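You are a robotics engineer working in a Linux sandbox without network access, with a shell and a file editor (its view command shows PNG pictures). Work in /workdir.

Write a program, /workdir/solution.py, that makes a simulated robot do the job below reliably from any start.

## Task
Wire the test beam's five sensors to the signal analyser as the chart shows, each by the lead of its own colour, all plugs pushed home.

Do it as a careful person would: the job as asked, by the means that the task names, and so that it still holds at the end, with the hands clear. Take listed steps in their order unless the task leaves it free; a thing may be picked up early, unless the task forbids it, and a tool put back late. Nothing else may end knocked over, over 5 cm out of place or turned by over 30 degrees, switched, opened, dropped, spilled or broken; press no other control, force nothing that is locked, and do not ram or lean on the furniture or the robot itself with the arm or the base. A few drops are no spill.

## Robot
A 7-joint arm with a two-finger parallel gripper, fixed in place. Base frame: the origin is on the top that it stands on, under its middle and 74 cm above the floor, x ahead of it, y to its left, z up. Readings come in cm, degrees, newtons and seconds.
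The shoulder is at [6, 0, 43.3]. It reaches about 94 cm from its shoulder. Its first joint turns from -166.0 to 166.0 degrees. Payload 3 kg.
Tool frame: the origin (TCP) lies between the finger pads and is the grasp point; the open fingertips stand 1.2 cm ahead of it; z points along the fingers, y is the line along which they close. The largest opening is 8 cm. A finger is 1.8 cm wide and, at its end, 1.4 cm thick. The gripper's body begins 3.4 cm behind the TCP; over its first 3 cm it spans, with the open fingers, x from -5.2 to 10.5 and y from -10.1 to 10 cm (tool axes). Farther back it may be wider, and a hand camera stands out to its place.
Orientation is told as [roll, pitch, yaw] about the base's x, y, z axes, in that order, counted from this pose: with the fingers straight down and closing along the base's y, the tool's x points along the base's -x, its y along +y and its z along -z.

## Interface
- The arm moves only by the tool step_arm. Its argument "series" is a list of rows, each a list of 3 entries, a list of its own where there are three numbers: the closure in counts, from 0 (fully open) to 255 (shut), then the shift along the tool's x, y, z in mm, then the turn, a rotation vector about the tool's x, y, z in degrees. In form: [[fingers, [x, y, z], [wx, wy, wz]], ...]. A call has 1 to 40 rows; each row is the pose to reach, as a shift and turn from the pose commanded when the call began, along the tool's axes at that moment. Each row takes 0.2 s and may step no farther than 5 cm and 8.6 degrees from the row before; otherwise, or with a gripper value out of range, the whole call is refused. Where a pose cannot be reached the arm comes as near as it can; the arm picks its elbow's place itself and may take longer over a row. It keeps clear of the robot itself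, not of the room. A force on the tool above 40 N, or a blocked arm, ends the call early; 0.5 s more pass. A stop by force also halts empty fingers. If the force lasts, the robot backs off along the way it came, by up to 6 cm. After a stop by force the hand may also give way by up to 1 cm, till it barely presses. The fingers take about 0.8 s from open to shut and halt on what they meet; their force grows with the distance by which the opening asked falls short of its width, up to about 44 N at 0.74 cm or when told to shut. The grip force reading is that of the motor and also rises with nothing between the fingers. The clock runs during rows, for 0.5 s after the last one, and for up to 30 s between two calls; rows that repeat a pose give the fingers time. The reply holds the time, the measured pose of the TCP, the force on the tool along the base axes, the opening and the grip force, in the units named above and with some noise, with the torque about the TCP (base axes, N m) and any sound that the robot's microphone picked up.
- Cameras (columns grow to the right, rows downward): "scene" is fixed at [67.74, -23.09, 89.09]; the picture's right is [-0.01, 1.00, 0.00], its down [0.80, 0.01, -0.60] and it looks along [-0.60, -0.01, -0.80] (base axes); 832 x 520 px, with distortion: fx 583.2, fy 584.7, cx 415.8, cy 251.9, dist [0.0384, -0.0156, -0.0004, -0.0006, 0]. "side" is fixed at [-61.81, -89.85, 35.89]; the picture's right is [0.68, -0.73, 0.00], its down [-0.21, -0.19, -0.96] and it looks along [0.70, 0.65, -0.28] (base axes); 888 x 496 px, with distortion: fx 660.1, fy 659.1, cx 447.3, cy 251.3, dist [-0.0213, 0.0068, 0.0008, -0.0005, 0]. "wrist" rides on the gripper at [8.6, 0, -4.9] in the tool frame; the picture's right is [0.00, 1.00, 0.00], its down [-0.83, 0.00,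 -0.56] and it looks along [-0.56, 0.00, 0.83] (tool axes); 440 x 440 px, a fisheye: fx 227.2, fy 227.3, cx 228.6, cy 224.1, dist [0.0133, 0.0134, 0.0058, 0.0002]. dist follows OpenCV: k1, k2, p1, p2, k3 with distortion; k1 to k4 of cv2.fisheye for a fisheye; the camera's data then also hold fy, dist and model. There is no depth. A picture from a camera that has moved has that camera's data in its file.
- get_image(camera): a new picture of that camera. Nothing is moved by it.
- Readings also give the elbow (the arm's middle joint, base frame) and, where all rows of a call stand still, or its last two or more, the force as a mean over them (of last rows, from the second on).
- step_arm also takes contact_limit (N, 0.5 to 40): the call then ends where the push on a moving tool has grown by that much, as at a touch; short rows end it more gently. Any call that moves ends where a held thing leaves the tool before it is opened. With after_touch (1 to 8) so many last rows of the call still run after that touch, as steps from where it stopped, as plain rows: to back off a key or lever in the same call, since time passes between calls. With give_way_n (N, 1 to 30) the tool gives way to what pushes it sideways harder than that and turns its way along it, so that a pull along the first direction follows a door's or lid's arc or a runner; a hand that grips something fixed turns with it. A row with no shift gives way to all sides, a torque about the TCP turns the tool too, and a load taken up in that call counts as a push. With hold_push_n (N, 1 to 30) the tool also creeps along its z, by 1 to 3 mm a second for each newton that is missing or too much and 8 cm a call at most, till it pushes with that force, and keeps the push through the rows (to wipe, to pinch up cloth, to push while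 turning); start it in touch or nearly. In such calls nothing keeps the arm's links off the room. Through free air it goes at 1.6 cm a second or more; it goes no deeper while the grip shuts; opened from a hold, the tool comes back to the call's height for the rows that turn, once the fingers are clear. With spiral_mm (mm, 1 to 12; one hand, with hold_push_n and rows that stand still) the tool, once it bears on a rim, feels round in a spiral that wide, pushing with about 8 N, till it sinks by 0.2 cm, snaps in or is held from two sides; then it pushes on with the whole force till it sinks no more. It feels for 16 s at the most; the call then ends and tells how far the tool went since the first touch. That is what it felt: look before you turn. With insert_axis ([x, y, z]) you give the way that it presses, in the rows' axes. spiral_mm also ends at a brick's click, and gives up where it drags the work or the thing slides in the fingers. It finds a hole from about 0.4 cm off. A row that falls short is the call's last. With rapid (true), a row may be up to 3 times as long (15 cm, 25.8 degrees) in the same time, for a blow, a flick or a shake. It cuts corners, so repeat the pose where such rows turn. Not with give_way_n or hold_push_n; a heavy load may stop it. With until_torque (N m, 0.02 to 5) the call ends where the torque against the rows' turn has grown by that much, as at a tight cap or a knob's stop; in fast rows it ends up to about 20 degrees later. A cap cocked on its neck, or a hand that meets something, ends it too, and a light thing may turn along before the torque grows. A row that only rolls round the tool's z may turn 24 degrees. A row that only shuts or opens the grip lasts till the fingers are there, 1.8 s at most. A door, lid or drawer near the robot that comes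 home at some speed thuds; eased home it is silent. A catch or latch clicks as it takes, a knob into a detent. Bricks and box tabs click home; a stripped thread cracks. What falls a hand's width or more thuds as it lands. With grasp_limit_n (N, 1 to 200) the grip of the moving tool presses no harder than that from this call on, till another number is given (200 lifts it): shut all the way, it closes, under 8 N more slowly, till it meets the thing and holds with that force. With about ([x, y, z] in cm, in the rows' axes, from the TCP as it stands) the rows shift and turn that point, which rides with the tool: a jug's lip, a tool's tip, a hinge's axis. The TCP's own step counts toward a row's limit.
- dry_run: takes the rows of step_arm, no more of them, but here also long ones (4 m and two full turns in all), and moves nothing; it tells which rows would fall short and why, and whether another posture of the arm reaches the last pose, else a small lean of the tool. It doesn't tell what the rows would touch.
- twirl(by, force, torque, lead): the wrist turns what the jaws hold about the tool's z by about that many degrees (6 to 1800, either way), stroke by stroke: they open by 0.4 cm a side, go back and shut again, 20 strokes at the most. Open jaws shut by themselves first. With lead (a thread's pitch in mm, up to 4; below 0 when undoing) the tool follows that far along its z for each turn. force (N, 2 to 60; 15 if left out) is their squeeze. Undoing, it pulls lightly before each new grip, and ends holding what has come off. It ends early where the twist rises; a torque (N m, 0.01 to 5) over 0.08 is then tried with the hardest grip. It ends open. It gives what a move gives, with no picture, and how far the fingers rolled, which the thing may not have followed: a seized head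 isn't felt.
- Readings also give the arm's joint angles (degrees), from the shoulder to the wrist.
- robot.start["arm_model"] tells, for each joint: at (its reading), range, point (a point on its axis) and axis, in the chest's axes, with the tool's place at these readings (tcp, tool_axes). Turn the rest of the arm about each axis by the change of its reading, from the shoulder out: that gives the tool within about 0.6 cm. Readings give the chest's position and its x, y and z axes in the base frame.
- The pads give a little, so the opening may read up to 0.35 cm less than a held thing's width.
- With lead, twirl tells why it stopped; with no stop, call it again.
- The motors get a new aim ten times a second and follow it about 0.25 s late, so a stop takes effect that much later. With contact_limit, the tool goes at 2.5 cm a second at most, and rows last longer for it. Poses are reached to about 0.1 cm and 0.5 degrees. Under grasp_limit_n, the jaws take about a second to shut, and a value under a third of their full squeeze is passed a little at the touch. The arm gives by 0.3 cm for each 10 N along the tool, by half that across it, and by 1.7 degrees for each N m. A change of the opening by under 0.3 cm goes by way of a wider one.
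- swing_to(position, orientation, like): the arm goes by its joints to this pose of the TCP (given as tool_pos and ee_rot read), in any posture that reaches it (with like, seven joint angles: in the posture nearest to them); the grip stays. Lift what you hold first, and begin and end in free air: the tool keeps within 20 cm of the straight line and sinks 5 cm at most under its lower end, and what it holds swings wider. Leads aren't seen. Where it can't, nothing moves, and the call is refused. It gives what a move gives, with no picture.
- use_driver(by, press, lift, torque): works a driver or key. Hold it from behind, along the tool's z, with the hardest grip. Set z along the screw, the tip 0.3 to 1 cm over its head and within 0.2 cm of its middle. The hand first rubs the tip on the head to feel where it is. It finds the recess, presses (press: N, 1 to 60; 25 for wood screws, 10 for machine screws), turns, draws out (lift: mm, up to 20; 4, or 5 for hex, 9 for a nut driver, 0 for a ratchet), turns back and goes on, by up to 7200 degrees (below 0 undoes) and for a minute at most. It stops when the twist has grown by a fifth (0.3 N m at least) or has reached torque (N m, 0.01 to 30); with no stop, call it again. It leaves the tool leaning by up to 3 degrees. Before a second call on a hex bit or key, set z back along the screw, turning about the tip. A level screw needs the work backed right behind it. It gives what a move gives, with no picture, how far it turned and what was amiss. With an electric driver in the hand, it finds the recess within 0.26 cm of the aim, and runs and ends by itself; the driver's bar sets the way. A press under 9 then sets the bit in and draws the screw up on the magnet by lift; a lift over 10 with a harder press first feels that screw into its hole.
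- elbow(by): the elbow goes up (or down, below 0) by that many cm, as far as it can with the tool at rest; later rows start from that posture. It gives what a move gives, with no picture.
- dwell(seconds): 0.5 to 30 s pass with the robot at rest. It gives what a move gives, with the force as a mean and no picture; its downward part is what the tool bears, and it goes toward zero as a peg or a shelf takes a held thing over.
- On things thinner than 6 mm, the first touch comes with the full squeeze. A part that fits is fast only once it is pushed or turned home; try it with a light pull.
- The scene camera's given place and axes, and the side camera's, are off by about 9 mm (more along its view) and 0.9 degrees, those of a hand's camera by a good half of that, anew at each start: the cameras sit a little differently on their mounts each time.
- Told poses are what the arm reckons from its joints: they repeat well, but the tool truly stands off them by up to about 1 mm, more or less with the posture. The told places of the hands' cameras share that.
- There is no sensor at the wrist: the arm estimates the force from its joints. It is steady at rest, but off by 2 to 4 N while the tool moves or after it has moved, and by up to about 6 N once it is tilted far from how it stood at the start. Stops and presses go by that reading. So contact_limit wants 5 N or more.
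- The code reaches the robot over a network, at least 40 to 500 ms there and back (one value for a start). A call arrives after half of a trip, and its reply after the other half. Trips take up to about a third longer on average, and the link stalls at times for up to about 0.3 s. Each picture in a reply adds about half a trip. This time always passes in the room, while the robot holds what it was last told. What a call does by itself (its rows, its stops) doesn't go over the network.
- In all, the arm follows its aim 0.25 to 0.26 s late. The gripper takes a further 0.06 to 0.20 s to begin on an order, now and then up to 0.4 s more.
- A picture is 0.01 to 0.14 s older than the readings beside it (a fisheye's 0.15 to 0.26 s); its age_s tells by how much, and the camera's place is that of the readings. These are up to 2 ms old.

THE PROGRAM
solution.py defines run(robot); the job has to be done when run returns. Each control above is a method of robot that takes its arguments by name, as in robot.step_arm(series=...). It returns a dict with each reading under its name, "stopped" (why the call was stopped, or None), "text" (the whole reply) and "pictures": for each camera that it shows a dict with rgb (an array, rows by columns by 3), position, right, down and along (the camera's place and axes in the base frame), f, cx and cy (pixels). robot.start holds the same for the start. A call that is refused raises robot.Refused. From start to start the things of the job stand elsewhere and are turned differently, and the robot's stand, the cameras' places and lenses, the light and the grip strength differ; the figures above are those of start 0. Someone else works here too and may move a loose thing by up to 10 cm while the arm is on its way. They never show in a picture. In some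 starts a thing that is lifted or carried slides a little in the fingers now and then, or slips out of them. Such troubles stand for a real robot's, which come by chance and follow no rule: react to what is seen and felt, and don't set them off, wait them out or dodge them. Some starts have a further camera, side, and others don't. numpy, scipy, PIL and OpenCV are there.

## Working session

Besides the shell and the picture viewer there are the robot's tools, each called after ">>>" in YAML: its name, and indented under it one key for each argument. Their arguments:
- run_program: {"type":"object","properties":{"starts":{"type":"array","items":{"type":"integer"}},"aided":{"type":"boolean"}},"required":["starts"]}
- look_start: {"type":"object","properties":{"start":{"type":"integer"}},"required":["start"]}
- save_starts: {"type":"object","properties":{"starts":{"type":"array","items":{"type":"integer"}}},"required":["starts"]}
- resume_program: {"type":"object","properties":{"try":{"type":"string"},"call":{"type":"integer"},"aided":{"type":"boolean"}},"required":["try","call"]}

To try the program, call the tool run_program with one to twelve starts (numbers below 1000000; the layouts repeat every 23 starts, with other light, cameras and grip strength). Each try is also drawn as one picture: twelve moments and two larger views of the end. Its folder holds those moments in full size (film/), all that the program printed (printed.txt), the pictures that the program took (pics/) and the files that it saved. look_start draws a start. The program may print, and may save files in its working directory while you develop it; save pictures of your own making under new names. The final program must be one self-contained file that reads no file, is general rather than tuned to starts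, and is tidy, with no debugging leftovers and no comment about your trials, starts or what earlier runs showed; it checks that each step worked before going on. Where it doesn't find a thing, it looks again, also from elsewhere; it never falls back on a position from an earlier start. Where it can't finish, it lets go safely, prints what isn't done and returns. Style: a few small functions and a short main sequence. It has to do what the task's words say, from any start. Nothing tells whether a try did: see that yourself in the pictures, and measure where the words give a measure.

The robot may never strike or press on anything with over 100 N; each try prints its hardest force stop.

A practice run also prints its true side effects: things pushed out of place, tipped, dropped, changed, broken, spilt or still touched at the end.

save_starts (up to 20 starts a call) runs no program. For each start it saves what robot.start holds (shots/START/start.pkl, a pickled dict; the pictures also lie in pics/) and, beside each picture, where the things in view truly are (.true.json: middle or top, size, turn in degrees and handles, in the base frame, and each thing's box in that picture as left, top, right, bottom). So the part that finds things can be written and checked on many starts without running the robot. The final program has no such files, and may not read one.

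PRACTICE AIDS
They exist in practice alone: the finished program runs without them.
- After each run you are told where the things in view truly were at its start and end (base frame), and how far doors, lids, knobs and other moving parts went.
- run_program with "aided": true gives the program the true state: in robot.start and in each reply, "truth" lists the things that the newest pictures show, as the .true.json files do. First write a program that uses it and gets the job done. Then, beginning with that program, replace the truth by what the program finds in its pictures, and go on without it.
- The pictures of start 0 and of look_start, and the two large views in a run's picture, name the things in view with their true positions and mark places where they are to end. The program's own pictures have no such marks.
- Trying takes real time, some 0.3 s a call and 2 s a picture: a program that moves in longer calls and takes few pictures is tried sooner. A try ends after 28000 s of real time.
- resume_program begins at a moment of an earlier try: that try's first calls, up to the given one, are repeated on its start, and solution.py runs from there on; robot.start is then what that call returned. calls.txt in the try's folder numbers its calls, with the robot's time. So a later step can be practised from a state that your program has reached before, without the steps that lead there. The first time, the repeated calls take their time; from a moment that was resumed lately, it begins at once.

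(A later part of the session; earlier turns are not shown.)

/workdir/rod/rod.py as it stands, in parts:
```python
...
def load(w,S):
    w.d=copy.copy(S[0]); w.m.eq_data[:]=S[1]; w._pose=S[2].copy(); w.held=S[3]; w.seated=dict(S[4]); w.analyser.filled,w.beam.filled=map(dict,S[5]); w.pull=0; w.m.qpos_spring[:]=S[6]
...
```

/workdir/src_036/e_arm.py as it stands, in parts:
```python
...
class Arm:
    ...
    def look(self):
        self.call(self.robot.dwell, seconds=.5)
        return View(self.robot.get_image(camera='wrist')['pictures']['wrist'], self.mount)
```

>>> run_program:
  starts: [2013,2014,2015,2016,2017,2018,2019,2020,2021,2022,2023,2041]

```text
start 2013: the program ran to its end; ended at 958 s after 349 calls; force stops 0; side effects: none; picture: runs/037_start2013/film.png
truly, at the start (base frame, cm): red lead middle [-7.1, -31.8, 0.3]; red plug middle [-8.8, -18.9, 0.7], turned 180.0 degrees; red plug middle [-4.8, -18.9, 0.7], turned 0.0 degrees; yellow lead middle [9.3, -60.9, 0.3]; yellow plug middle [-3.6, -62.9, 0.7], turned -90.0 degrees; yellow plug middle [-3.6, -58.9, 0.7], turned 90.0 degrees; green lead middle [0.0, -31.9, 0.3]; green plug middle [-1.9, -18.9, 0.7], turned 180.0 degrees; green plug middle [2.0, -18.9, 0.7], turned 0.0 degrees; blue lead middle [11.6, -51.8, 0.3]; blue plug middle [-1.0, -55.1, 0.7], turned -84.0 degrees; blue plug middle [-1.4, -51.2, 0.7], turned 96.0 degrees; white lead middle [7.1, -31.8, 0.3]; white plug middle [4.8, -18.9, 0.7], turned 180.0 degrees; white plug middle [8.8, -18.9, 0.7], turned 0.0 degrees
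truly, at the end (base frame, cm): red lead middle [21.8, -5.4, 7.3]; red plug middle [22.7, -19.3, 6.5], turned 175.0 degrees; red plug middle [22.5, 13.0, 6.9], turned 155.0 degrees; yellow lead middle [19.7, -7.4, 8.1]; yellow plug middle [22.5, -23.3, 6.5], turned 142.0 degrees; yellow plug middle [22.5, 8.2, 7.1], turned 16.0 degrees; green lead middle [25.0, -8.1, 6.1]; green plug middle [23.0, -15.3, 6.5], turned 168.0 degrees; green plug middle [22.5, 3.4, 6.9], turned 149.0 degrees; blue lead middle [21.4, -19.9, 9.9]; blue plug middle [21.6, -35.3, 6.5], turned 167.0 degrees; blue plug middle [22.5, -1.4, 6.9], turned 74.0 degrees; white lead middle [24.2, -20.1, 7.1]; white plug middle [22.2, -27.3, 6.5], turned 150.0 degrees; white plug middle [22.5, -6.2, 6.9], turned 64.0 degrees; signal analyser middle [22.3, -25.3, 2.6], turned -94.0 degrees
truly, parts that move: desk lamp switch slides from 0 (shut) to 2 (open) mm: -0 at the start, -0 to -0 on the way, -0 at the end
A step did not work: the blue plug was hemmed in.
All five sensors are wired.

start 2014: the program ran to its end; ended at 735 s after 286 calls; force stops 0; side effects: none; picture: runs/037_start2014/film.png
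truly, at the start (base frame, cm): red lead middle [-7.1, -31.8, 0.3]; red plug middle [-8.8, -18.9, 0.7], turned 180.0 degrees; red plug middle [-4.8, -18.9, 0.7], turned 0.0 degrees; yellow lead middle [9.3, -60.9, 0.3]; yellow plug middle [-3.6, -62.9, 0.7], turned -90.0 degrees; yellow plug middle [-3.6, -58.9, 0.7], turned 90.0 degrees; green lead middle [0.0, -31.9, 0.3]; green plug middle [-2.0, -18.9, 0.7], turned 180.0 degrees; green plug middle [1.9, -18.9, 0.7], turned 0.0 degrees; blue lead middle [14.6, -50.4, 0.3]; blue plug middle [2.5, -55.2, 0.7], turned -77.0 degrees; blue plug middle [1.7, -51.3, 0.7], turned 103.0 degrees; white lead middle [7.1, -31.8, 0.3]; white plug middle [4.8, -18.9, 0.7], turned 180.0 degrees; white plug middle [8.8, -18.9, 0.7], turned 0.0 degrees
truly, at the end (base frame, cm): red lead middle [21.3, -4.5, 7.1]; red plug middle [22.0, -18.3, 6.5], turned 166.0 degrees; red plug middle [22.5, 13.0, 6.9], turned 59.0 degrees; yellow lead middle [21.2, -8.9, 7.5]; yellow plug middle [22.1, -22.3, 6.5], turned 170.0 degrees; yellow plug middle [22.5, 8.2, 6.9], turned 86.0 degrees; green lead middle [24.2, -6.1, 5.5]; green plug middle [21.9, -14.3, 6.5], turned 173.0 degrees; green plug middle [22.5, 3.4, 6.9], turned 86.0 degrees; blue lead middle [22.9, -19.7, 8.4]; blue plug middle [22.5, -34.3, 6.5], turned 162.0 degrees; blue plug middle [22.5, -1.4, 6.9], turned 73.0 degrees; white lead middle [24.5, -19.7, 7.0]; white plug middle [22.2, -26.3, 6.5], turned 171.0 degrees; white plug middle [22.5, -6.2, 6.9], turned 74.0 degrees; signal analyser middle [22.2, -24.3, 2.6], turned -88.0 degrees
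truly, parts that move: desk lamp switch slides from 0 (shut) to 2 (open) mm: -0 at the start, -0 to -0 on the way, -0 at the end
A step did not work: the white plug was hemmed in.
All five sensors are wired.

start 2015: the program ran to its end; ended at 749 s after 291 calls; force stops 0; side effects: none; picture: runs/037_start2015/film.png
truly, at the start (base frame, cm): red lead middle [-7.1, -31.8, 0.3]; red plug middle [-8.8, -18.9, 0.7], turned 180.0 degrees; red plug middle [-4.8, -18.9, 0.7], turned 0.0 degrees; yellow lead middle [9.4, -61.4, 0.3]; yellow plug middle [-3.5, -63.2, 0.7], turned -91.0 degrees; yellow plug middle [-3.4, -59.2, 0.7], turned 89.0 degrees; green lead middle [0.0, -31.9, 0.3]; green plug middle [-2.0, -18.9, 0.7], turned 180.0 degrees; green plug middle [1.9, -18.9, 0.7], turned 0.0 degrees; blue lead middle [15.3, -48.3, 0.3]; blue plug middle [4.1, -55.0, 0.7], turned -68.0 degrees; blue plug middle [2.6, -51.3, 0.7], turned 112.0 degrees; white lead middle [7.1, -31.8, 0.3]; white plug middle [4.8, -18.9, 0.7], turned 180.0 degrees; white plug middle [8.8, -18.9, 0.7], turned 0.0 degrees
truly, at the end (base frame, cm): red lead middle [21.9, -5.2, 7.3]; red plug middle [23.0, -20.0, 6.5], turned 166.0 degrees; red plug middle [22.5, 13.0, 6.9], turned 44.0 degrees; yellow lead middle [22.2, -9.6, 7.5]; yellow plug middle [23.0, -24.0, 6.5], turned 169.0 degrees; yellow plug middle [22.5, 8.2, 6.9], turned 37.0 degrees; green lead middle [24.4, -7.7, 6.1]; green plug middle [23.0, -16.0, 6.5], turned 171.0 degrees; green plug middle [22.5, 3.4, 6.9], turned 104.0 degrees; blue lead middle [23.4, -20.3, 8.9]; blue plug middle [23.0, -36.0, 6.5], turned 165.0 degrees; blue plug middle [22.5, -1.4, 6.9], turned 148.0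 degrees; white lead middle [24.8, -20.1, 7.0]; white plug middle [23.0, -28.0, 6.5], turned 170.0 degrees; white plug middle [22.5, -6.2, 6.9], turned 44.0 degrees; signal analyser middle [23.0, -26.0, 2.6], turned -90.0 degrees
truly, parts that move: desk lamp switch slides from 0 (shut) to 2 (open) mm: -0 at the start, -0 to -0 on the way, -0 at the end
A step did not work: the white plug was hemmed in.
All five sensors are wired.

start 2016: the program ran to its end; ended at 856 s after 279 calls; force stops 0; side effects: none; picture: runs/037_start2016/film.png
truly, at the start (base frame, cm): red lead middle [-7.3, -31.4, 0.3]; red plug middle [-8.9, -18.5, 0.7], turned 179.0 degrees; red plug middle [-5.0, -18.6, 0.7], turned -1.0 degrees; yellow lead middle [9.3, -61.2, 0.4]; yellow plug middle [-3.6, -62.7, 0.7], turned -90.0 degrees; yellow plug middle [-3.6, -58.7, 0.7], turned -90.0 degrees; green lead middle [-0.1, -31.9, 0.3]; green plug middle [-2.0, -18.9, 0.7], turned 180.0 degrees; green plug middle [1.9, -18.9, 0.7], turned 0.0 degrees; blue lead middle [17.2, -57.9, 0.3]; blue plug middle [4.4, -55.5, 0.7], turned -110.0 degrees; blue plug middle [5.7, -51.9, 0.7], turned 70.0 degrees; white lead middle [7.1, -31.8, 0.3]; white plug middle [4.8, -18.9, 0.7], turned 180.0 degrees; white plug middle [8.8, -18.9, 0.7], turned 0.0 degrees; orange t-shirt middle [57.0, -47.7, 3.0], its own corners (two of the hem, then the upper outer ends) [[53.9, -48.8, 0.9], [56.4, -49.5, 0.1], [62.9, -56.3, 0.1], [54.3, -37.7, 0.2]], the middle of its top edge [61.4, -46.0, 0.2], 22% lying open
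truly, at the end (base frame, cm): red lead middle [22.2, -5.0, 7.2]; red plug middle [23.6, -19.0, 6.5], turned 158.0 degrees; red plug middle [22.5, 12.9, 6.9], turned 64.0 degrees; yellow lead middle [22.4, -9.3, 7.5]; yellow plug middle [22.9, -22.9, 6.5], turned 143.0 degrees; yellow plug middle [22.5, 8.1, 7.0], turned 89.0 degrees; green lead middle [25.7, -8.0, 6.1]; green plug middle [24.4, -15.0, 6.5], turned 158.0 degrees; green plug middle [22.5, 3.4, 6.9], turned 93.0 degrees; blue lead middle [20.9, -19.3, 9.4]; blue plug middle [20.6, -34.7, 6.5], turned 164.0 degrees; blue plug middle [22.5, -1.4, 6.9], turned 57.0 degrees; white lead middle [24.5, -20.1, 7.2]; white plug middle [22.1, -26.8, 6.5], turned 156.0 degrees; white plug middle [22.5, -6.2, 6.9], turned 102.0 degrees; signal analyser middle [22.5, -24.9, 2.6], turned -101.0 degrees
truly, parts that move: desk lamp switch slides from 0 (shut) to 2 (open) mm: -0 at the start, -0 to -0 on the way, -0 at the end
A step did not work: the white plug was hemmed in.
All five sensors are wired.

start 2017: the program ran to its end; ended at 757 s after 275 calls; force stops 0; side effects: none; picture: runs/037_start2017/film.png
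truly, at the start (base frame, cm): red lead middle [-7.1, -31.8, 0.3]; red plug middle [-8.8, -18.9, 0.7], turned 180.0 degrees; red plug middle [-4.8, -18.9, 0.7], turned 0.0 degrees; yellow lead middle [19.3, -60.7, 0.3]; yellow plug middle [6.5, -63.3, 0.7], turned -88.0 degrees; yellow plug middle [6.3, -59.3, 0.7], turned 93.0 degrees; green lead middle [0.0, -31.9, 0.3]; green plug middle [-2.0, -18.9, 0.7], turned 180.0 degrees; green plug middle [1.9, -18.9, 0.7], turned 0.0 degrees; blue lead middle [9.7, -51.2, 0.3]; blue plug middle [-2.7, -55.2, 0.7], turned -81.0 degrees; blue plug middle [-3.3, -51.3, 0.7], turned 100.0 degrees; white lead middle [7.1, -31.8, 0.3]; white plug middle [4.8, -18.9, 0.7], turned 180.0 degrees; white plug middle [8.8, -18.9, 0.7], turned 0.0 degrees; channel chart middle [47.0, -11.7, 13.3], turned -96.0 degrees
truly, at the end (base frame, cm): red lead middle [21.9, -5.5, 7.8]; red plug middle [23.0, -20.0, 6.5], turned 172.0 degrees; red plug middle [22.5, 13.0, 6.9], turned 134.0 degrees; yellow lead middle [22.2, -9.6, 7.3]; yellow plug middle [23.0, -24.0, 6.5], turned 166.0 degrees; yellow plug middle [22.5, 8.2, 6.9], turned 95.0 degrees; green lead middle [24.6, -8.1, 5.8]; green plug middle [23.0, -16.0, 6.5], turned 170.0 degrees; green plug middle [22.5, 3.4, 6.9], turned 149.0 degrees; blue lead middle [23.6, -20.3, 9.0]; blue plug middle [23.0, -36.0, 6.5], turned 167.0 degrees; blue plug middle [22.5, -1.4, 6.9], turned 62.0 degrees; white lead middle [24.5, -21.0, 7.4]; white plug middle [23.0, -28.0, 6.5], turned 166.0 degrees; white plug middle [22.5, -6.2, 6.9], turned 165.0 degrees; signal analyser middle [23.0, -26.0, 2.6], turned -90.0 degrees
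truly, parts that move: desk lamp switch slides from 0 (shut) to 2 (open) mm: -0 at the start, -0 to -0 on the way, -0 at the end
All five sensors are wired.

start 2018: the program ran to its end; ended at 928 s after 325 calls; force stops 0; side effects: none; picture: runs/037_start2018/film.png
truly, at the start (base frame, cm): red lead middle [-6.6, -36.8, 0.4]; red plug middle [-8.9, -23.9, 0.7], turned 0.0 degrees; red plug middle [-4.8, -23.9, 0.7], turned 0.0 degrees; yellow lead middle [9.3, -66.3, 0.5]; yellow plug middle [-3.6, -67.7, 0.7], turned -90.0 degrees; yellow plug middle [-3.6, -63.7, 0.7], turned -90.0 degrees; green lead middle [-8.4, -29.4, 0.2]; green plug middle [-4.0, -17.1, 0.7], turned -28.0 degrees; green plug middle [-0.5, -18.9, 0.7], turned -28.0 degrees; blue lead middle [18.7, -64.8, 0.3]; blue plug middle [6.6, -60.0, 0.7], turned -120.0 degrees; blue plug middle [8.6, -56.7, 0.7], turned 60.0 degrees; white lead middle [6.6, -37.8, 0.3]; white plug middle [4.7, -24.9, 0.7], turned 180.0 degrees; white plug middle [8.6, -24.9, 0.7], turned 0.0 degrees; signal analyser middle [22.1, -31.2, 2.6], turned -93.0 degrees
truly, at the end (base frame, cm): red lead middle [19.4, -8.3, 9.2]; red plug middle [22.5, 8.0, 6.9], turned -166.0 degrees; red plug middle [22.4, -25.2, 6.5], turned 170.0 degrees; yellow lead middle [22.2, -15.1, 7.1]; yellow plug middle [22.5, 3.2, 6.9], turned -64.0 degrees; yellow plug middle [22.2, -29.3, 6.6], turned 169.0 degrees; green lead middle [24.4, -13.1, 5.6]; green plug middle [22.7, -21.3, 6.6], turned -174.0 degrees; green plug middle [22.5, -1.6, 6.9], turned 134.0 degrees; blue lead middle [21.5, -25.3, 9.9]; blue plug middle [21.5, -41.2, 6.5], turned 170.0 degrees; blue plug middle [22.5, -6.4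, 6.9], turned 45.0 degrees; white lead middle [24.1, -25.4, 7.1]; white plug middle [22.0, -33.2, 6.5], turned 180.0 degrees; white plug middle [22.5, -11.2, 6.9], turned 46.0 degrees; signal analyser middle [22.1, -31.2, 2.6], turned -93.0 degrees
truly, parts that move: desk lamp switch slides from 0 (shut) to 2 (open) mm: -0 at the start, -0 to -0 on the way, -0 at the end
A step did not work: the red plug was hemmed in.
A step did not work: the white plug was hemmed in.
A step did not work: the blue plug was hemmed in.
All five sensors are wired.

start 2019: the program ran to its end; ended at 767 s after 305 calls; force stops 0; side effects: none; picture: runs/037_start2019/film.png
truly, at the start (base frame, cm): red lead middle [-7.1, -31.8, 0.3]; red plug middle [-8.8, -18.9, 0.7], turned 180.0 degrees; red plug middle [-4.8, -18.9, 0.7], turned 0.0 degrees; yellow lead middle [16.3, -65.3, 0.3]; yellow plug middle [3.6, -62.4, 0.7], turned -112.0 degrees; yellow plug middle [5.1, -58.7, 0.7], turned 69.0 degrees; green lead middle [0.0, -31.9, 0.3]; green plug middle [-2.0, -18.9, 0.7], turned 180.0 degrees; green plug middle [1.9, -18.9, 0.7], turned 0.0 degrees; blue lead middle [10.0, -55.9, 0.3]; blue plug middle [-3.0, -56.3, 0.7], turned -98.0 degrees; blue plug middle [-2.5, -52.4, 0.7], turned 83.0 degrees; white lead middle [7.1, -31.8, 0.3]; white plug middle [4.8, -18.9, 0.7], turned 180.0 degrees; white plug middle [8.8, -18.9, 0.7], turned 0.0 degrees; signal analyser middle [23.1, -25.3, 2.6], turned -69.0 degrees
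truly, at the end (base frame, cm): red lead middle [21.3, -5.4, 7.4]; red plug middle [21.0, -19.7, 6.5], turned 177.0 degrees; red plug middle [22.5, 13.0, 6.9], turned 157.0 degrees; yellow lead middle [23.0, -9.8, 7.6]; yellow plug middle [22.4, -23.4, 6.5], turned 171.0 degrees; yellow plug middle [22.5, 8.2, 6.9], turned 158.0 degrees; green lead middle [23.1, -7.9, 5.9]; green plug middle [19.5, -16.0, 6.5], turned 177.0 degrees; green plug middle [22.5, 3.4, 6.9], turned 149.0 degrees; blue lead middle [25.3, -19.7, 8.4]; blue plug middle [26.8, -34.6, 6.5], turned 172.0 degrees; blue plug middle [22.6, -1.4, 6.9], turned 155.0 degrees; white lead middle [25.8, -19.2, 6.7]; white plug middle [23.9, -27.2, 6.5], turned 175.0 degrees; white plug middle [22.5, -6.2, 6.9], turned 64.0 degrees; signal analyser middle [23.1, -25.3, 2.6], turned -69.0 degrees
truly, parts that move: desk lamp switch slides from 0 (shut) to 2 (open) mm: -0 at the start, -0 to -0 on the way, -0 at the end
A step did not work: the blue plug was hemmed in.
All five sensors are wired.

start 2020: the program ran to its end; ended at 785 s after 306 calls; force stops 0; side effects: none; picture: runs/037_start2020/film.png
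truly, at the start (base frame, cm): red lead middle [-7.1, -31.8, 0.3]; red plug middle [-8.8, -18.9, 0.7], turned 180.0 degrees; red plug middle [-4.8, -18.9, 0.7], turned 0.0 degrees; yellow lead middle [9.3, -61.0, 0.3]; yellow plug middle [-3.6, -62.9, 0.7], turned -90.0 degrees; yellow plug middle [-3.6, -58.9, 0.7], turned 90.0 degrees; green lead middle [0.0, -31.9, 0.3]; green plug middle [-2.0, -18.9, 0.7], turned 180.0 degrees; green plug middle [2.0, -18.9, 0.7], turned 0.0 degrees; blue lead middle [10.0, -53.5, 0.3]; blue plug middle [-2.9, -55.4, 0.7], turned -91.0 degrees; blue plug middle [-2.9, -51.4, 0.7], turned 89.0 degrees; white lead middle [7.2, -33.8, 0.3]; white plug middle [4.9, -20.9, 0.7], turned -180.0 degrees; white plug middle [8.9, -20.8, 0.7], turned 1.0 degrees
truly, at the end (base frame, cm): red lead middle [22.8, -5.5, 8.5]; red plug middle [22.5, -19.2, 6.5], turned 157.0 degrees; red plug middle [22.5, 13.0, 6.9], turned 136.0 degrees; yellow lead middle [21.9, -9.7, 7.7]; yellow plug middle [22.4, -23.2, 6.5], turned 163.0 degrees; yellow plug middle [22.5, 8.2, 6.9], turned 134.0 degrees; green lead middle [24.8, -6.9, 5.3]; green plug middle [22.7, -15.2, 6.5], turned 171.0 degrees; green plug middle [22.5, 3.4, 6.9], turned 84.0 degrees; blue lead middle [23.4, -20.2, 8.3]; blue plug middle [21.8, -35.2, 6.5], turned 164.0 degrees; blue plug middle [22.5, -1.4, 6.9], turned 148.0 degrees; white lead middle [24.2, -20.2, 7.1]; white plug middle [22.2, -27.2, 6.5], turned 164.0 degrees; white plug middle [22.5, -6.2, 6.9], turned 74.0 degrees; signal analyser middle [22.3, -25.2, 2.6], turned -93.0 degrees
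truly, parts that move: desk lamp switch slides from 0 (shut) to 2 (open) mm: -0 at the start, -0 to -0 on the way, -0 at the end
A step did not work: the white plug was hemmed in.
A step did not work: the blue plug was hemmed in.
All five sensors are wired.

start 2021: the program ran to its end; ended at 813 s after 281 calls; force stops 0; side effects: none; picture: runs/037_start2021/film.png
truly, at the start (base frame, cm): red lead middle [-7.1, -31.8, 0.3]; red plug middle [-8.8, -18.9, 0.7], turned 180.0 degrees; red plug middle [-4.8, -18.9, 0.7], turned 0.0 degrees; yellow lead middle [15.5, -56.1, 0.3]; yellow plug middle [4.3, -62.8, 0.7], turned -68.0 degrees; yellow plug middle [2.9, -59.2, 0.7], turned 112.0 degrees; green lead middle [0.0, -31.9, 0.3]; green plug middle [-2.0, -18.9, 0.7], turned 180.0 degrees; green plug middle [1.9, -18.9, 0.7], turned 0.0 degrees; blue lead middle [9.4, -53.6, 0.4]; blue plug middle [-3.4, -56.1, 0.7], turned 91.0 degrees; blue plug middle [-3.5, -52.1, 0.7], turned 91.0 degrees; white lead middle [7.1, -31.8, 0.3]; white plug middle [4.8, -18.9, 0.7], turned 180.0 degrees; white plug middle [8.8, -18.9, 0.7], turned 0.0 degrees; signal analyser middle [22.7, -26.2, 2.6], turned -81.0 degrees
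truly, at the end (base frame, cm): red lead middle [23.4, -5.7, 7.0]; red plug middle [21.8, -20.3, 6.5], turned 176.0 degrees; red plug middle [22.5, 12.9, 7.0], turned 149.0 degrees; yellow lead middle [22.0, -9.5, 7.5]; yellow plug middle [22.4, -24.2, 6.6], turned 174.0 degrees; yellow plug middle [22.6, 8.2, 7.0], turned 74.0 degrees; green lead middle [23.6, -8.0, 5.8]; green plug middle [21.2, -16.3, 6.6], turned -175.0 degrees; green plug middle [22.5, 3.4, 6.9], turned 125.0 degrees; blue lead middle [24.8, -20.2, 8.5]; blue plug middle [22.6, -1.4, 7.0], turned -92.0 degrees; blue plug middle [24.2, -36.1, 6.6], turned 166.0 degrees; white lead middle [24.9, -20.1, 7.0]; white plug middle [23.0, -28.2, 6.5], turned 172.0 degrees; white plug middle [22.5, -6.2, 6.9], turned 54.0 degrees; signal analyser middle [22.7, -26.2, 2.6], turned -81.0 degrees
truly, parts that move: desk lamp switch slides from 0 (shut) to 2 (open) mm: -0 at the start, -0 to -0 on the way, -0 at the end
All five sensors are wired.

start 2022: the program ran to its end; ended at 742 s after 289 calls; force stops 0; side effects: none; picture: runs/037_start2022/film.png
truly, at the start (base frame, cm): red lead middle [-7.1, -31.8, 0.3]; red plug middle [-8.8, -18.9, 0.7], turned 180.0 degrees; red plug middle [-4.8, -18.9, 0.7], turned 0.0 degrees; yellow lead middle [9.3, -61.2, 0.5]; yellow plug middle [-3.6, -62.9, 0.7], turned -90.0 degrees; yellow plug middle [-3.6, -58.8, 0.7], turned -90.0 degrees; green lead middle [0.0, -31.9, 0.3]; green plug middle [-2.0, -18.9, 0.7], turned 180.0 degrees; green plug middle [1.9, -18.9, 0.7], turned 0.0 degrees; blue lead middle [17.1, -59.6, 0.3]; blue plug middle [4.6, -55.8, 0.7], turned -116.0 degrees; blue plug middle [6.3, -52.2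, 0.7], turned 64.0 degrees; white lead middle [7.1, -31.8, 0.3]; white plug middle [4.8, -18.9, 0.7], turned 180.0 degrees; white plug middle [8.8, -18.9, 0.7], turned 0.0 degrees
truly, at the end (base frame, cm): red lead middle [21.9, -5.4, 7.4]; red plug middle [22.6, -20.8, 6.5], turned 176.0 degrees; red plug middle [22.5, 13.0, 7.0], turned 94.0 degrees; yellow lead middle [22.1, -9.6, 7.5]; yellow plug middle [23.2, -24.7, 6.6], turned 177.0 degrees; yellow plug middle [22.6, 8.2, 6.9], turned 64.0 degrees; green lead middle [23.8, -8.1, 5.9]; green plug middle [21.9, -16.8, 6.6], turned -170.0 degrees; green plug middle [22.5, 3.4, 7.0], turned 92.0 degrees; blue lead middle [24.6, -20.4, 8.1]; blue plug middle [25.0, -36.6, 6.5], turned 166.0 degrees; blue plug middle [22.6, -1.4, 7.0], turned 64.0 degrees; white lead middle [25.3, -20.2, 7.1]; white plug middle [23.8, -28.7, 6.5], turned 176.0 degrees; white plug middle [22.6, -6.2, 7.0], turned 60.0 degrees; signal analyser middle [23.5, -26.7, 2.6], turned -81.0 degrees
truly, parts that move: desk lamp switch slides from 0 (shut) to 2 (open) mm: -0 at the start, -0 to -0 on the way, -0 at the end
A step did not work: the white plug was hemmed in.
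All five sensors are wired.

start 2023: the program ran to its end; ended at 984 s after 385 calls; force stops 0; side effects: none; picture: runs/037_start2023/film.png
truly, at the start (base frame, cm): red lead middle [-7.1, -31.8, 0.3]; red plug middle [-8.8, -18.9, 0.7], turned 180.0 degrees; red plug middle [-4.8, -18.9, 0.7], turned 0.0 degrees; yellow lead middle [9.3, -60.9, 0.3]; yellow plug middle [-3.6, -62.9, 0.7], turned -90.0 degrees; yellow plug middle [-3.6, -58.9, 0.7], turned 90.0 degrees; green lead middle [0.0, -31.9, 0.3]; green plug middle [-2.0, -18.9, 0.7], turned 180.0 degrees; green plug middle [1.9, -18.9, 0.7], turned 0.0 degrees; blue lead middle [15.2, -50.6, 0.3]; blue plug middle [3.7, -56.6, 0.7], turned -71.0 degrees; blue plug middle [2.4, -52.9, 0.7], turned 109.0 degrees; white lead middle [7.1, -29.8, 0.3]; white plug middle [5.0, -16.9, 0.7], turned 179.0 degrees; white plug middle [8.9, -17.0, 0.7], turned 0.0 degrees; signal analyser middle [23.3, -24.5, 2.6], turned -89.0 degrees
truly, at the end (base frame, cm): red lead middle [21.9, -4.9, 7.2]; red plug middle [23.2, -18.5, 6.5], turned 178.0 degrees; red plug middle [22.5, 13.0, 6.9], turned 82.0 degrees; yellow lead middle [22.2, -9.3, 7.5]; yellow plug middle [23.3, -22.5, 6.5], turned 161.0 degrees; yellow plug middle [22.5, 8.2, 6.9], turned 87.0 degrees; green lead middle [24.6, -6.0, 5.4]; green plug middle [23.1, -14.5, 6.5], turned -180.0 degrees; green plug middle [22.5, 3.4, 6.9], turned 58.0 degrees; blue lead middle [23.6, -19.4, 8.1]; blue plug middle [23.5, -34.5, 6.5], turned 156.0 degrees; blue plug middle [22.5, -1.4, 6.9], turned 60.0 degrees; white lead middle [18.1, -15.8, 6.9]; white plug middle [22.4, -6.2, 7.0], turned 74.0 degrees; white plug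 middle [23.4, -26.5, 6.5], turned 164.0 degrees; signal analyser middle [23.3, -24.5, 2.6], turned -89.0 degrees
truly, parts that move: desk lamp switch slides from 0 (shut) to 2 (open) mm: -0 at the start, -0 to -0 on the way, -0 at the end
A step did not work: the white plug was hemmed in.
A step did not work: a plug did not go into its socket.
A step did not work: the white plug is not where it was.
A step did not work: the white plug is not held well.
A step did not work: the white plug is not held well.
All five sensors are wired.

start 2041: the program ran to its end; ended at 850 s after 303 calls; force stops 0; side effects: none; picture: runs/037_start2041/film.png
truly, at the start (base frame, cm): red lead middle [-6.6, -36.8, 0.4]; red plug middle [-8.9, -23.9, 0.7], turned 0.0 degrees; red plug middle [-4.8, -23.9, 0.7], turned 0.0 degrees; yellow lead middle [9.3, -66.3, 0.5]; yellow plug middle [-3.6, -67.7, 0.7], turned -90.0 degrees; yellow plug middle [-3.6, -63.7, 0.7], turned -90.0 degrees; green lead middle [-8.4, -29.4, 0.2]; green plug middle [-4.0, -17.1, 0.7], turned -28.0 degrees; green plug middle [-0.5, -18.9, 0.7], turned -28.0 degrees; blue lead middle [18.7, -64.8, 0.3]; blue plug middle [6.6, -60.0, 0.7], turned -120.0 degrees; blue plug middle [8.6, -56.7, 0.7], turned 60.0 degrees; white lead middle [6.6, -37.8, 0.3]; white plug middle [4.7, -24.9, 0.7], turned 180.0 degrees; white plug middle [8.6, -24.9, 0.7], turned 0.0 degrees
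truly, at the end (base frame, cm): red lead middle [23.8, -10.8, 7.2]; red plug middle [22.5, 8.0, 6.9], turned -24.0 degrees; red plug middle [22.4, -25.2, 6.5], turned 179.0 degrees; yellow lead middle [22.0, -15.0, 7.6]; yellow plug middle [22.2, -29.2, 6.5], turned 150.0 degrees; yellow plug middle [22.5, 3.2, 6.9], turned 135.0 degrees; green lead middle [24.3, -13.2, 5.7]; green plug middle [22.6, -21.3, 6.5], turned 175.0 degrees; green plug middle [22.4, -1.6, 7.0], turned 134.0 degrees; blue lead middle [23.7, -25.4, 8.0]; blue plug middle [22.4, -6.4, 6.9], turned -76.0 degrees; blue plug middle [21.5, -41.2, 6.5], turned 172.0 degrees; white lead middle [23.8, -25.7, 7.2]; white plug middle [22.0, -33.2, 6.5], turned 163.0 degrees; white plug middle [22.4, -11.2, 6.9], turned 75.0 degrees; signal analyser middle [22.1, -31.2, 2.6], turned -93.0 degrees
truly, parts that move: desk lamp switch slides from 0 (shut) to 2 (open) mm: -0 at the start, -0 to -0 on the way, -0 at the end
A step did not work: the white plug was hemmed in.
A step did not work: the blue plug was hemmed in.
All five sensors are wired.
```

```bash
cd /workdir; ls runs/037_start2013/pics | tail -8; for r in 037_start2013 037_start2023 036_start2003; do echo $r; ls runs/$r/pics/*.png | sed 's/.*\///; s/_wrist.png//' | tr '\n' ' '; echo; done; grep get_image runs/037_start2023/calls.txt | tr '\n' ' ' | sed 's/get_image//g' | cut -c1-900; python - <<'E'
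import json,glob
for r in ('037_start2023','036_start2003'):
    print(r,[(f.split('/')[-1][:3],[round(x) for x in json.load(open(f))['position']]) for f in sorted(glob.glob(f'/workdir/runs/{r}/pics/*.json'))][26:])
E
```

```text
363_wrist.json
363_wrist.png
366_wrist.json
366_wrist.png
398_wrist.json
398_wrist.png
401_wrist.json
401_wrist.png
037_start2013
000_scene.png 000_side.png 000 006 010 014 018 022 026 030 034 049 063 067 079 091 095 108 120 128 138 149 152 164 174 182 192 202 206 217 228 236 245 258 261 274 281 292 302 309 319 329 332 363 366 398 401 
037_start2023
000_scene.png 000_side.png 000 006 010 013 017 021 025 029 033 048 062 071 083 094 097 110 122 130 141 152 155 167 177 181 191 202 205 219 227 238 245 254 265 272 276 284 295 305 313 327 334 348 355 365 372 384 387 398 408 416 425 434 438 
036_start2003
000_scene.png 000_side.png 000 006 010 014 018 022 026 030 034 049 063 072 084 096 100 112 124 132 143 154 157 169 179 187 197 208 212 226 234 245 256 263 273 285 288 299 305 314 320 326 337 344 355 366 373 387 394 404 413 416 
5 8.3 s  8 12.8 s  11 17.4 s  14 21.9 s  17 28.3 s  20 36.5 s  23 42.4 s  26 50.7 s  36 84.3 s  46 107.8 s  53 124.1 s  62 147.3 s  71 169.7 s  74 176.7 s  84 210.6 s  94 234.4 s  101 250.2 s  110 273.2 s  120 297.6 s  123 304.8 s  133 335.7 s  142 357.5 s  145 365.9 s  154 389.1 s  164 413.3 s  167 422.2 s  180 451.9 s  187 470.1 s  197 504.2 s  203 515.9 s  211 546.5 s  221 570.7 s  228 587.8 s  232 594.1 s  239 611.5 s  249 641.9 s  259 665.5 s  266 682.9 s  279 713.4 s  286 730.5 s  299 761.9 s  306 778.9 s  315 803.3 s  322 822.4 s  333 853.5 s  336 860.5 s  346 890.4 s  356 913.1 s  363 930.2 s  372 952.9 s  381 976.1 s  384 980.0 s  
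037_start2023 [('191', [31, 10, 15]), ('202', [8, -41, 30]), ('205', [5, -19, 17]), ('219', [8, -41, 29]), ('227', [3, -19, 17]), ('238', [32, -28, 14]), ('245', [34, -28, 9]), ('254', [33, -29, 9]), ('265', [8, -41, 30]), ('272', [5, -43, 17]), ('276', [8, -41, 30]), ('284', [3, -44, 17]), ('295', [32, -28, 14]), ('305', [8, -41, 30]), ('313', [-3, -33, 12]), ('327', [8, -41, 30]), ('334', [-4, -39, 12]), ('348', [8, -41, 30]), ('355', [1, -36, 17]), ('365', [32, -6, 15]), ('372', [33, -6, 9]), ('384', [8, -41, 30]), ('387', [5, -56, 17]), ('398', [32, -37, 14]), ('408', [8, -41, 30]), ('416', [6, -47, 17]), ('425', [31, -4, 15]), ('434', [24, -25, 33]), ('438', [23, 3, 33])]
036_start2003 [('197', [31, 8, 15]), ('208', [8, -41, 30]), ('212', [4, -21, 17]), ('226', [8, -41, 30]), ('234', [3, -21, 17]), ('245', [32, -29, 14]), ('256', [8, -41, 30]), ('263', [2, -44, 17]), ('273', [31, -6, 15]), ('285', [8, -41, 30]), ('288', [1, -55, 17]), ('299', [32, -38, 14]), ('305', [33, -38, 9]), ('314', [32, -38, 9]), ('320', [32, -38, 9]), ('326', [32, -38, 8]), ('337', [8, -41, 30]), ('344', [0, -49, 17]), ('355', [32, -38, 14]), ('366', [8, -41, 30]), ('373', [-4, -44, 12]), ('387', [8, -41, 30]), ('394', [6, -55, 17]), ('404', [32, -2, 15]), ('413', [23, -26, 33]), ('416', [23, 3, 33])]
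```

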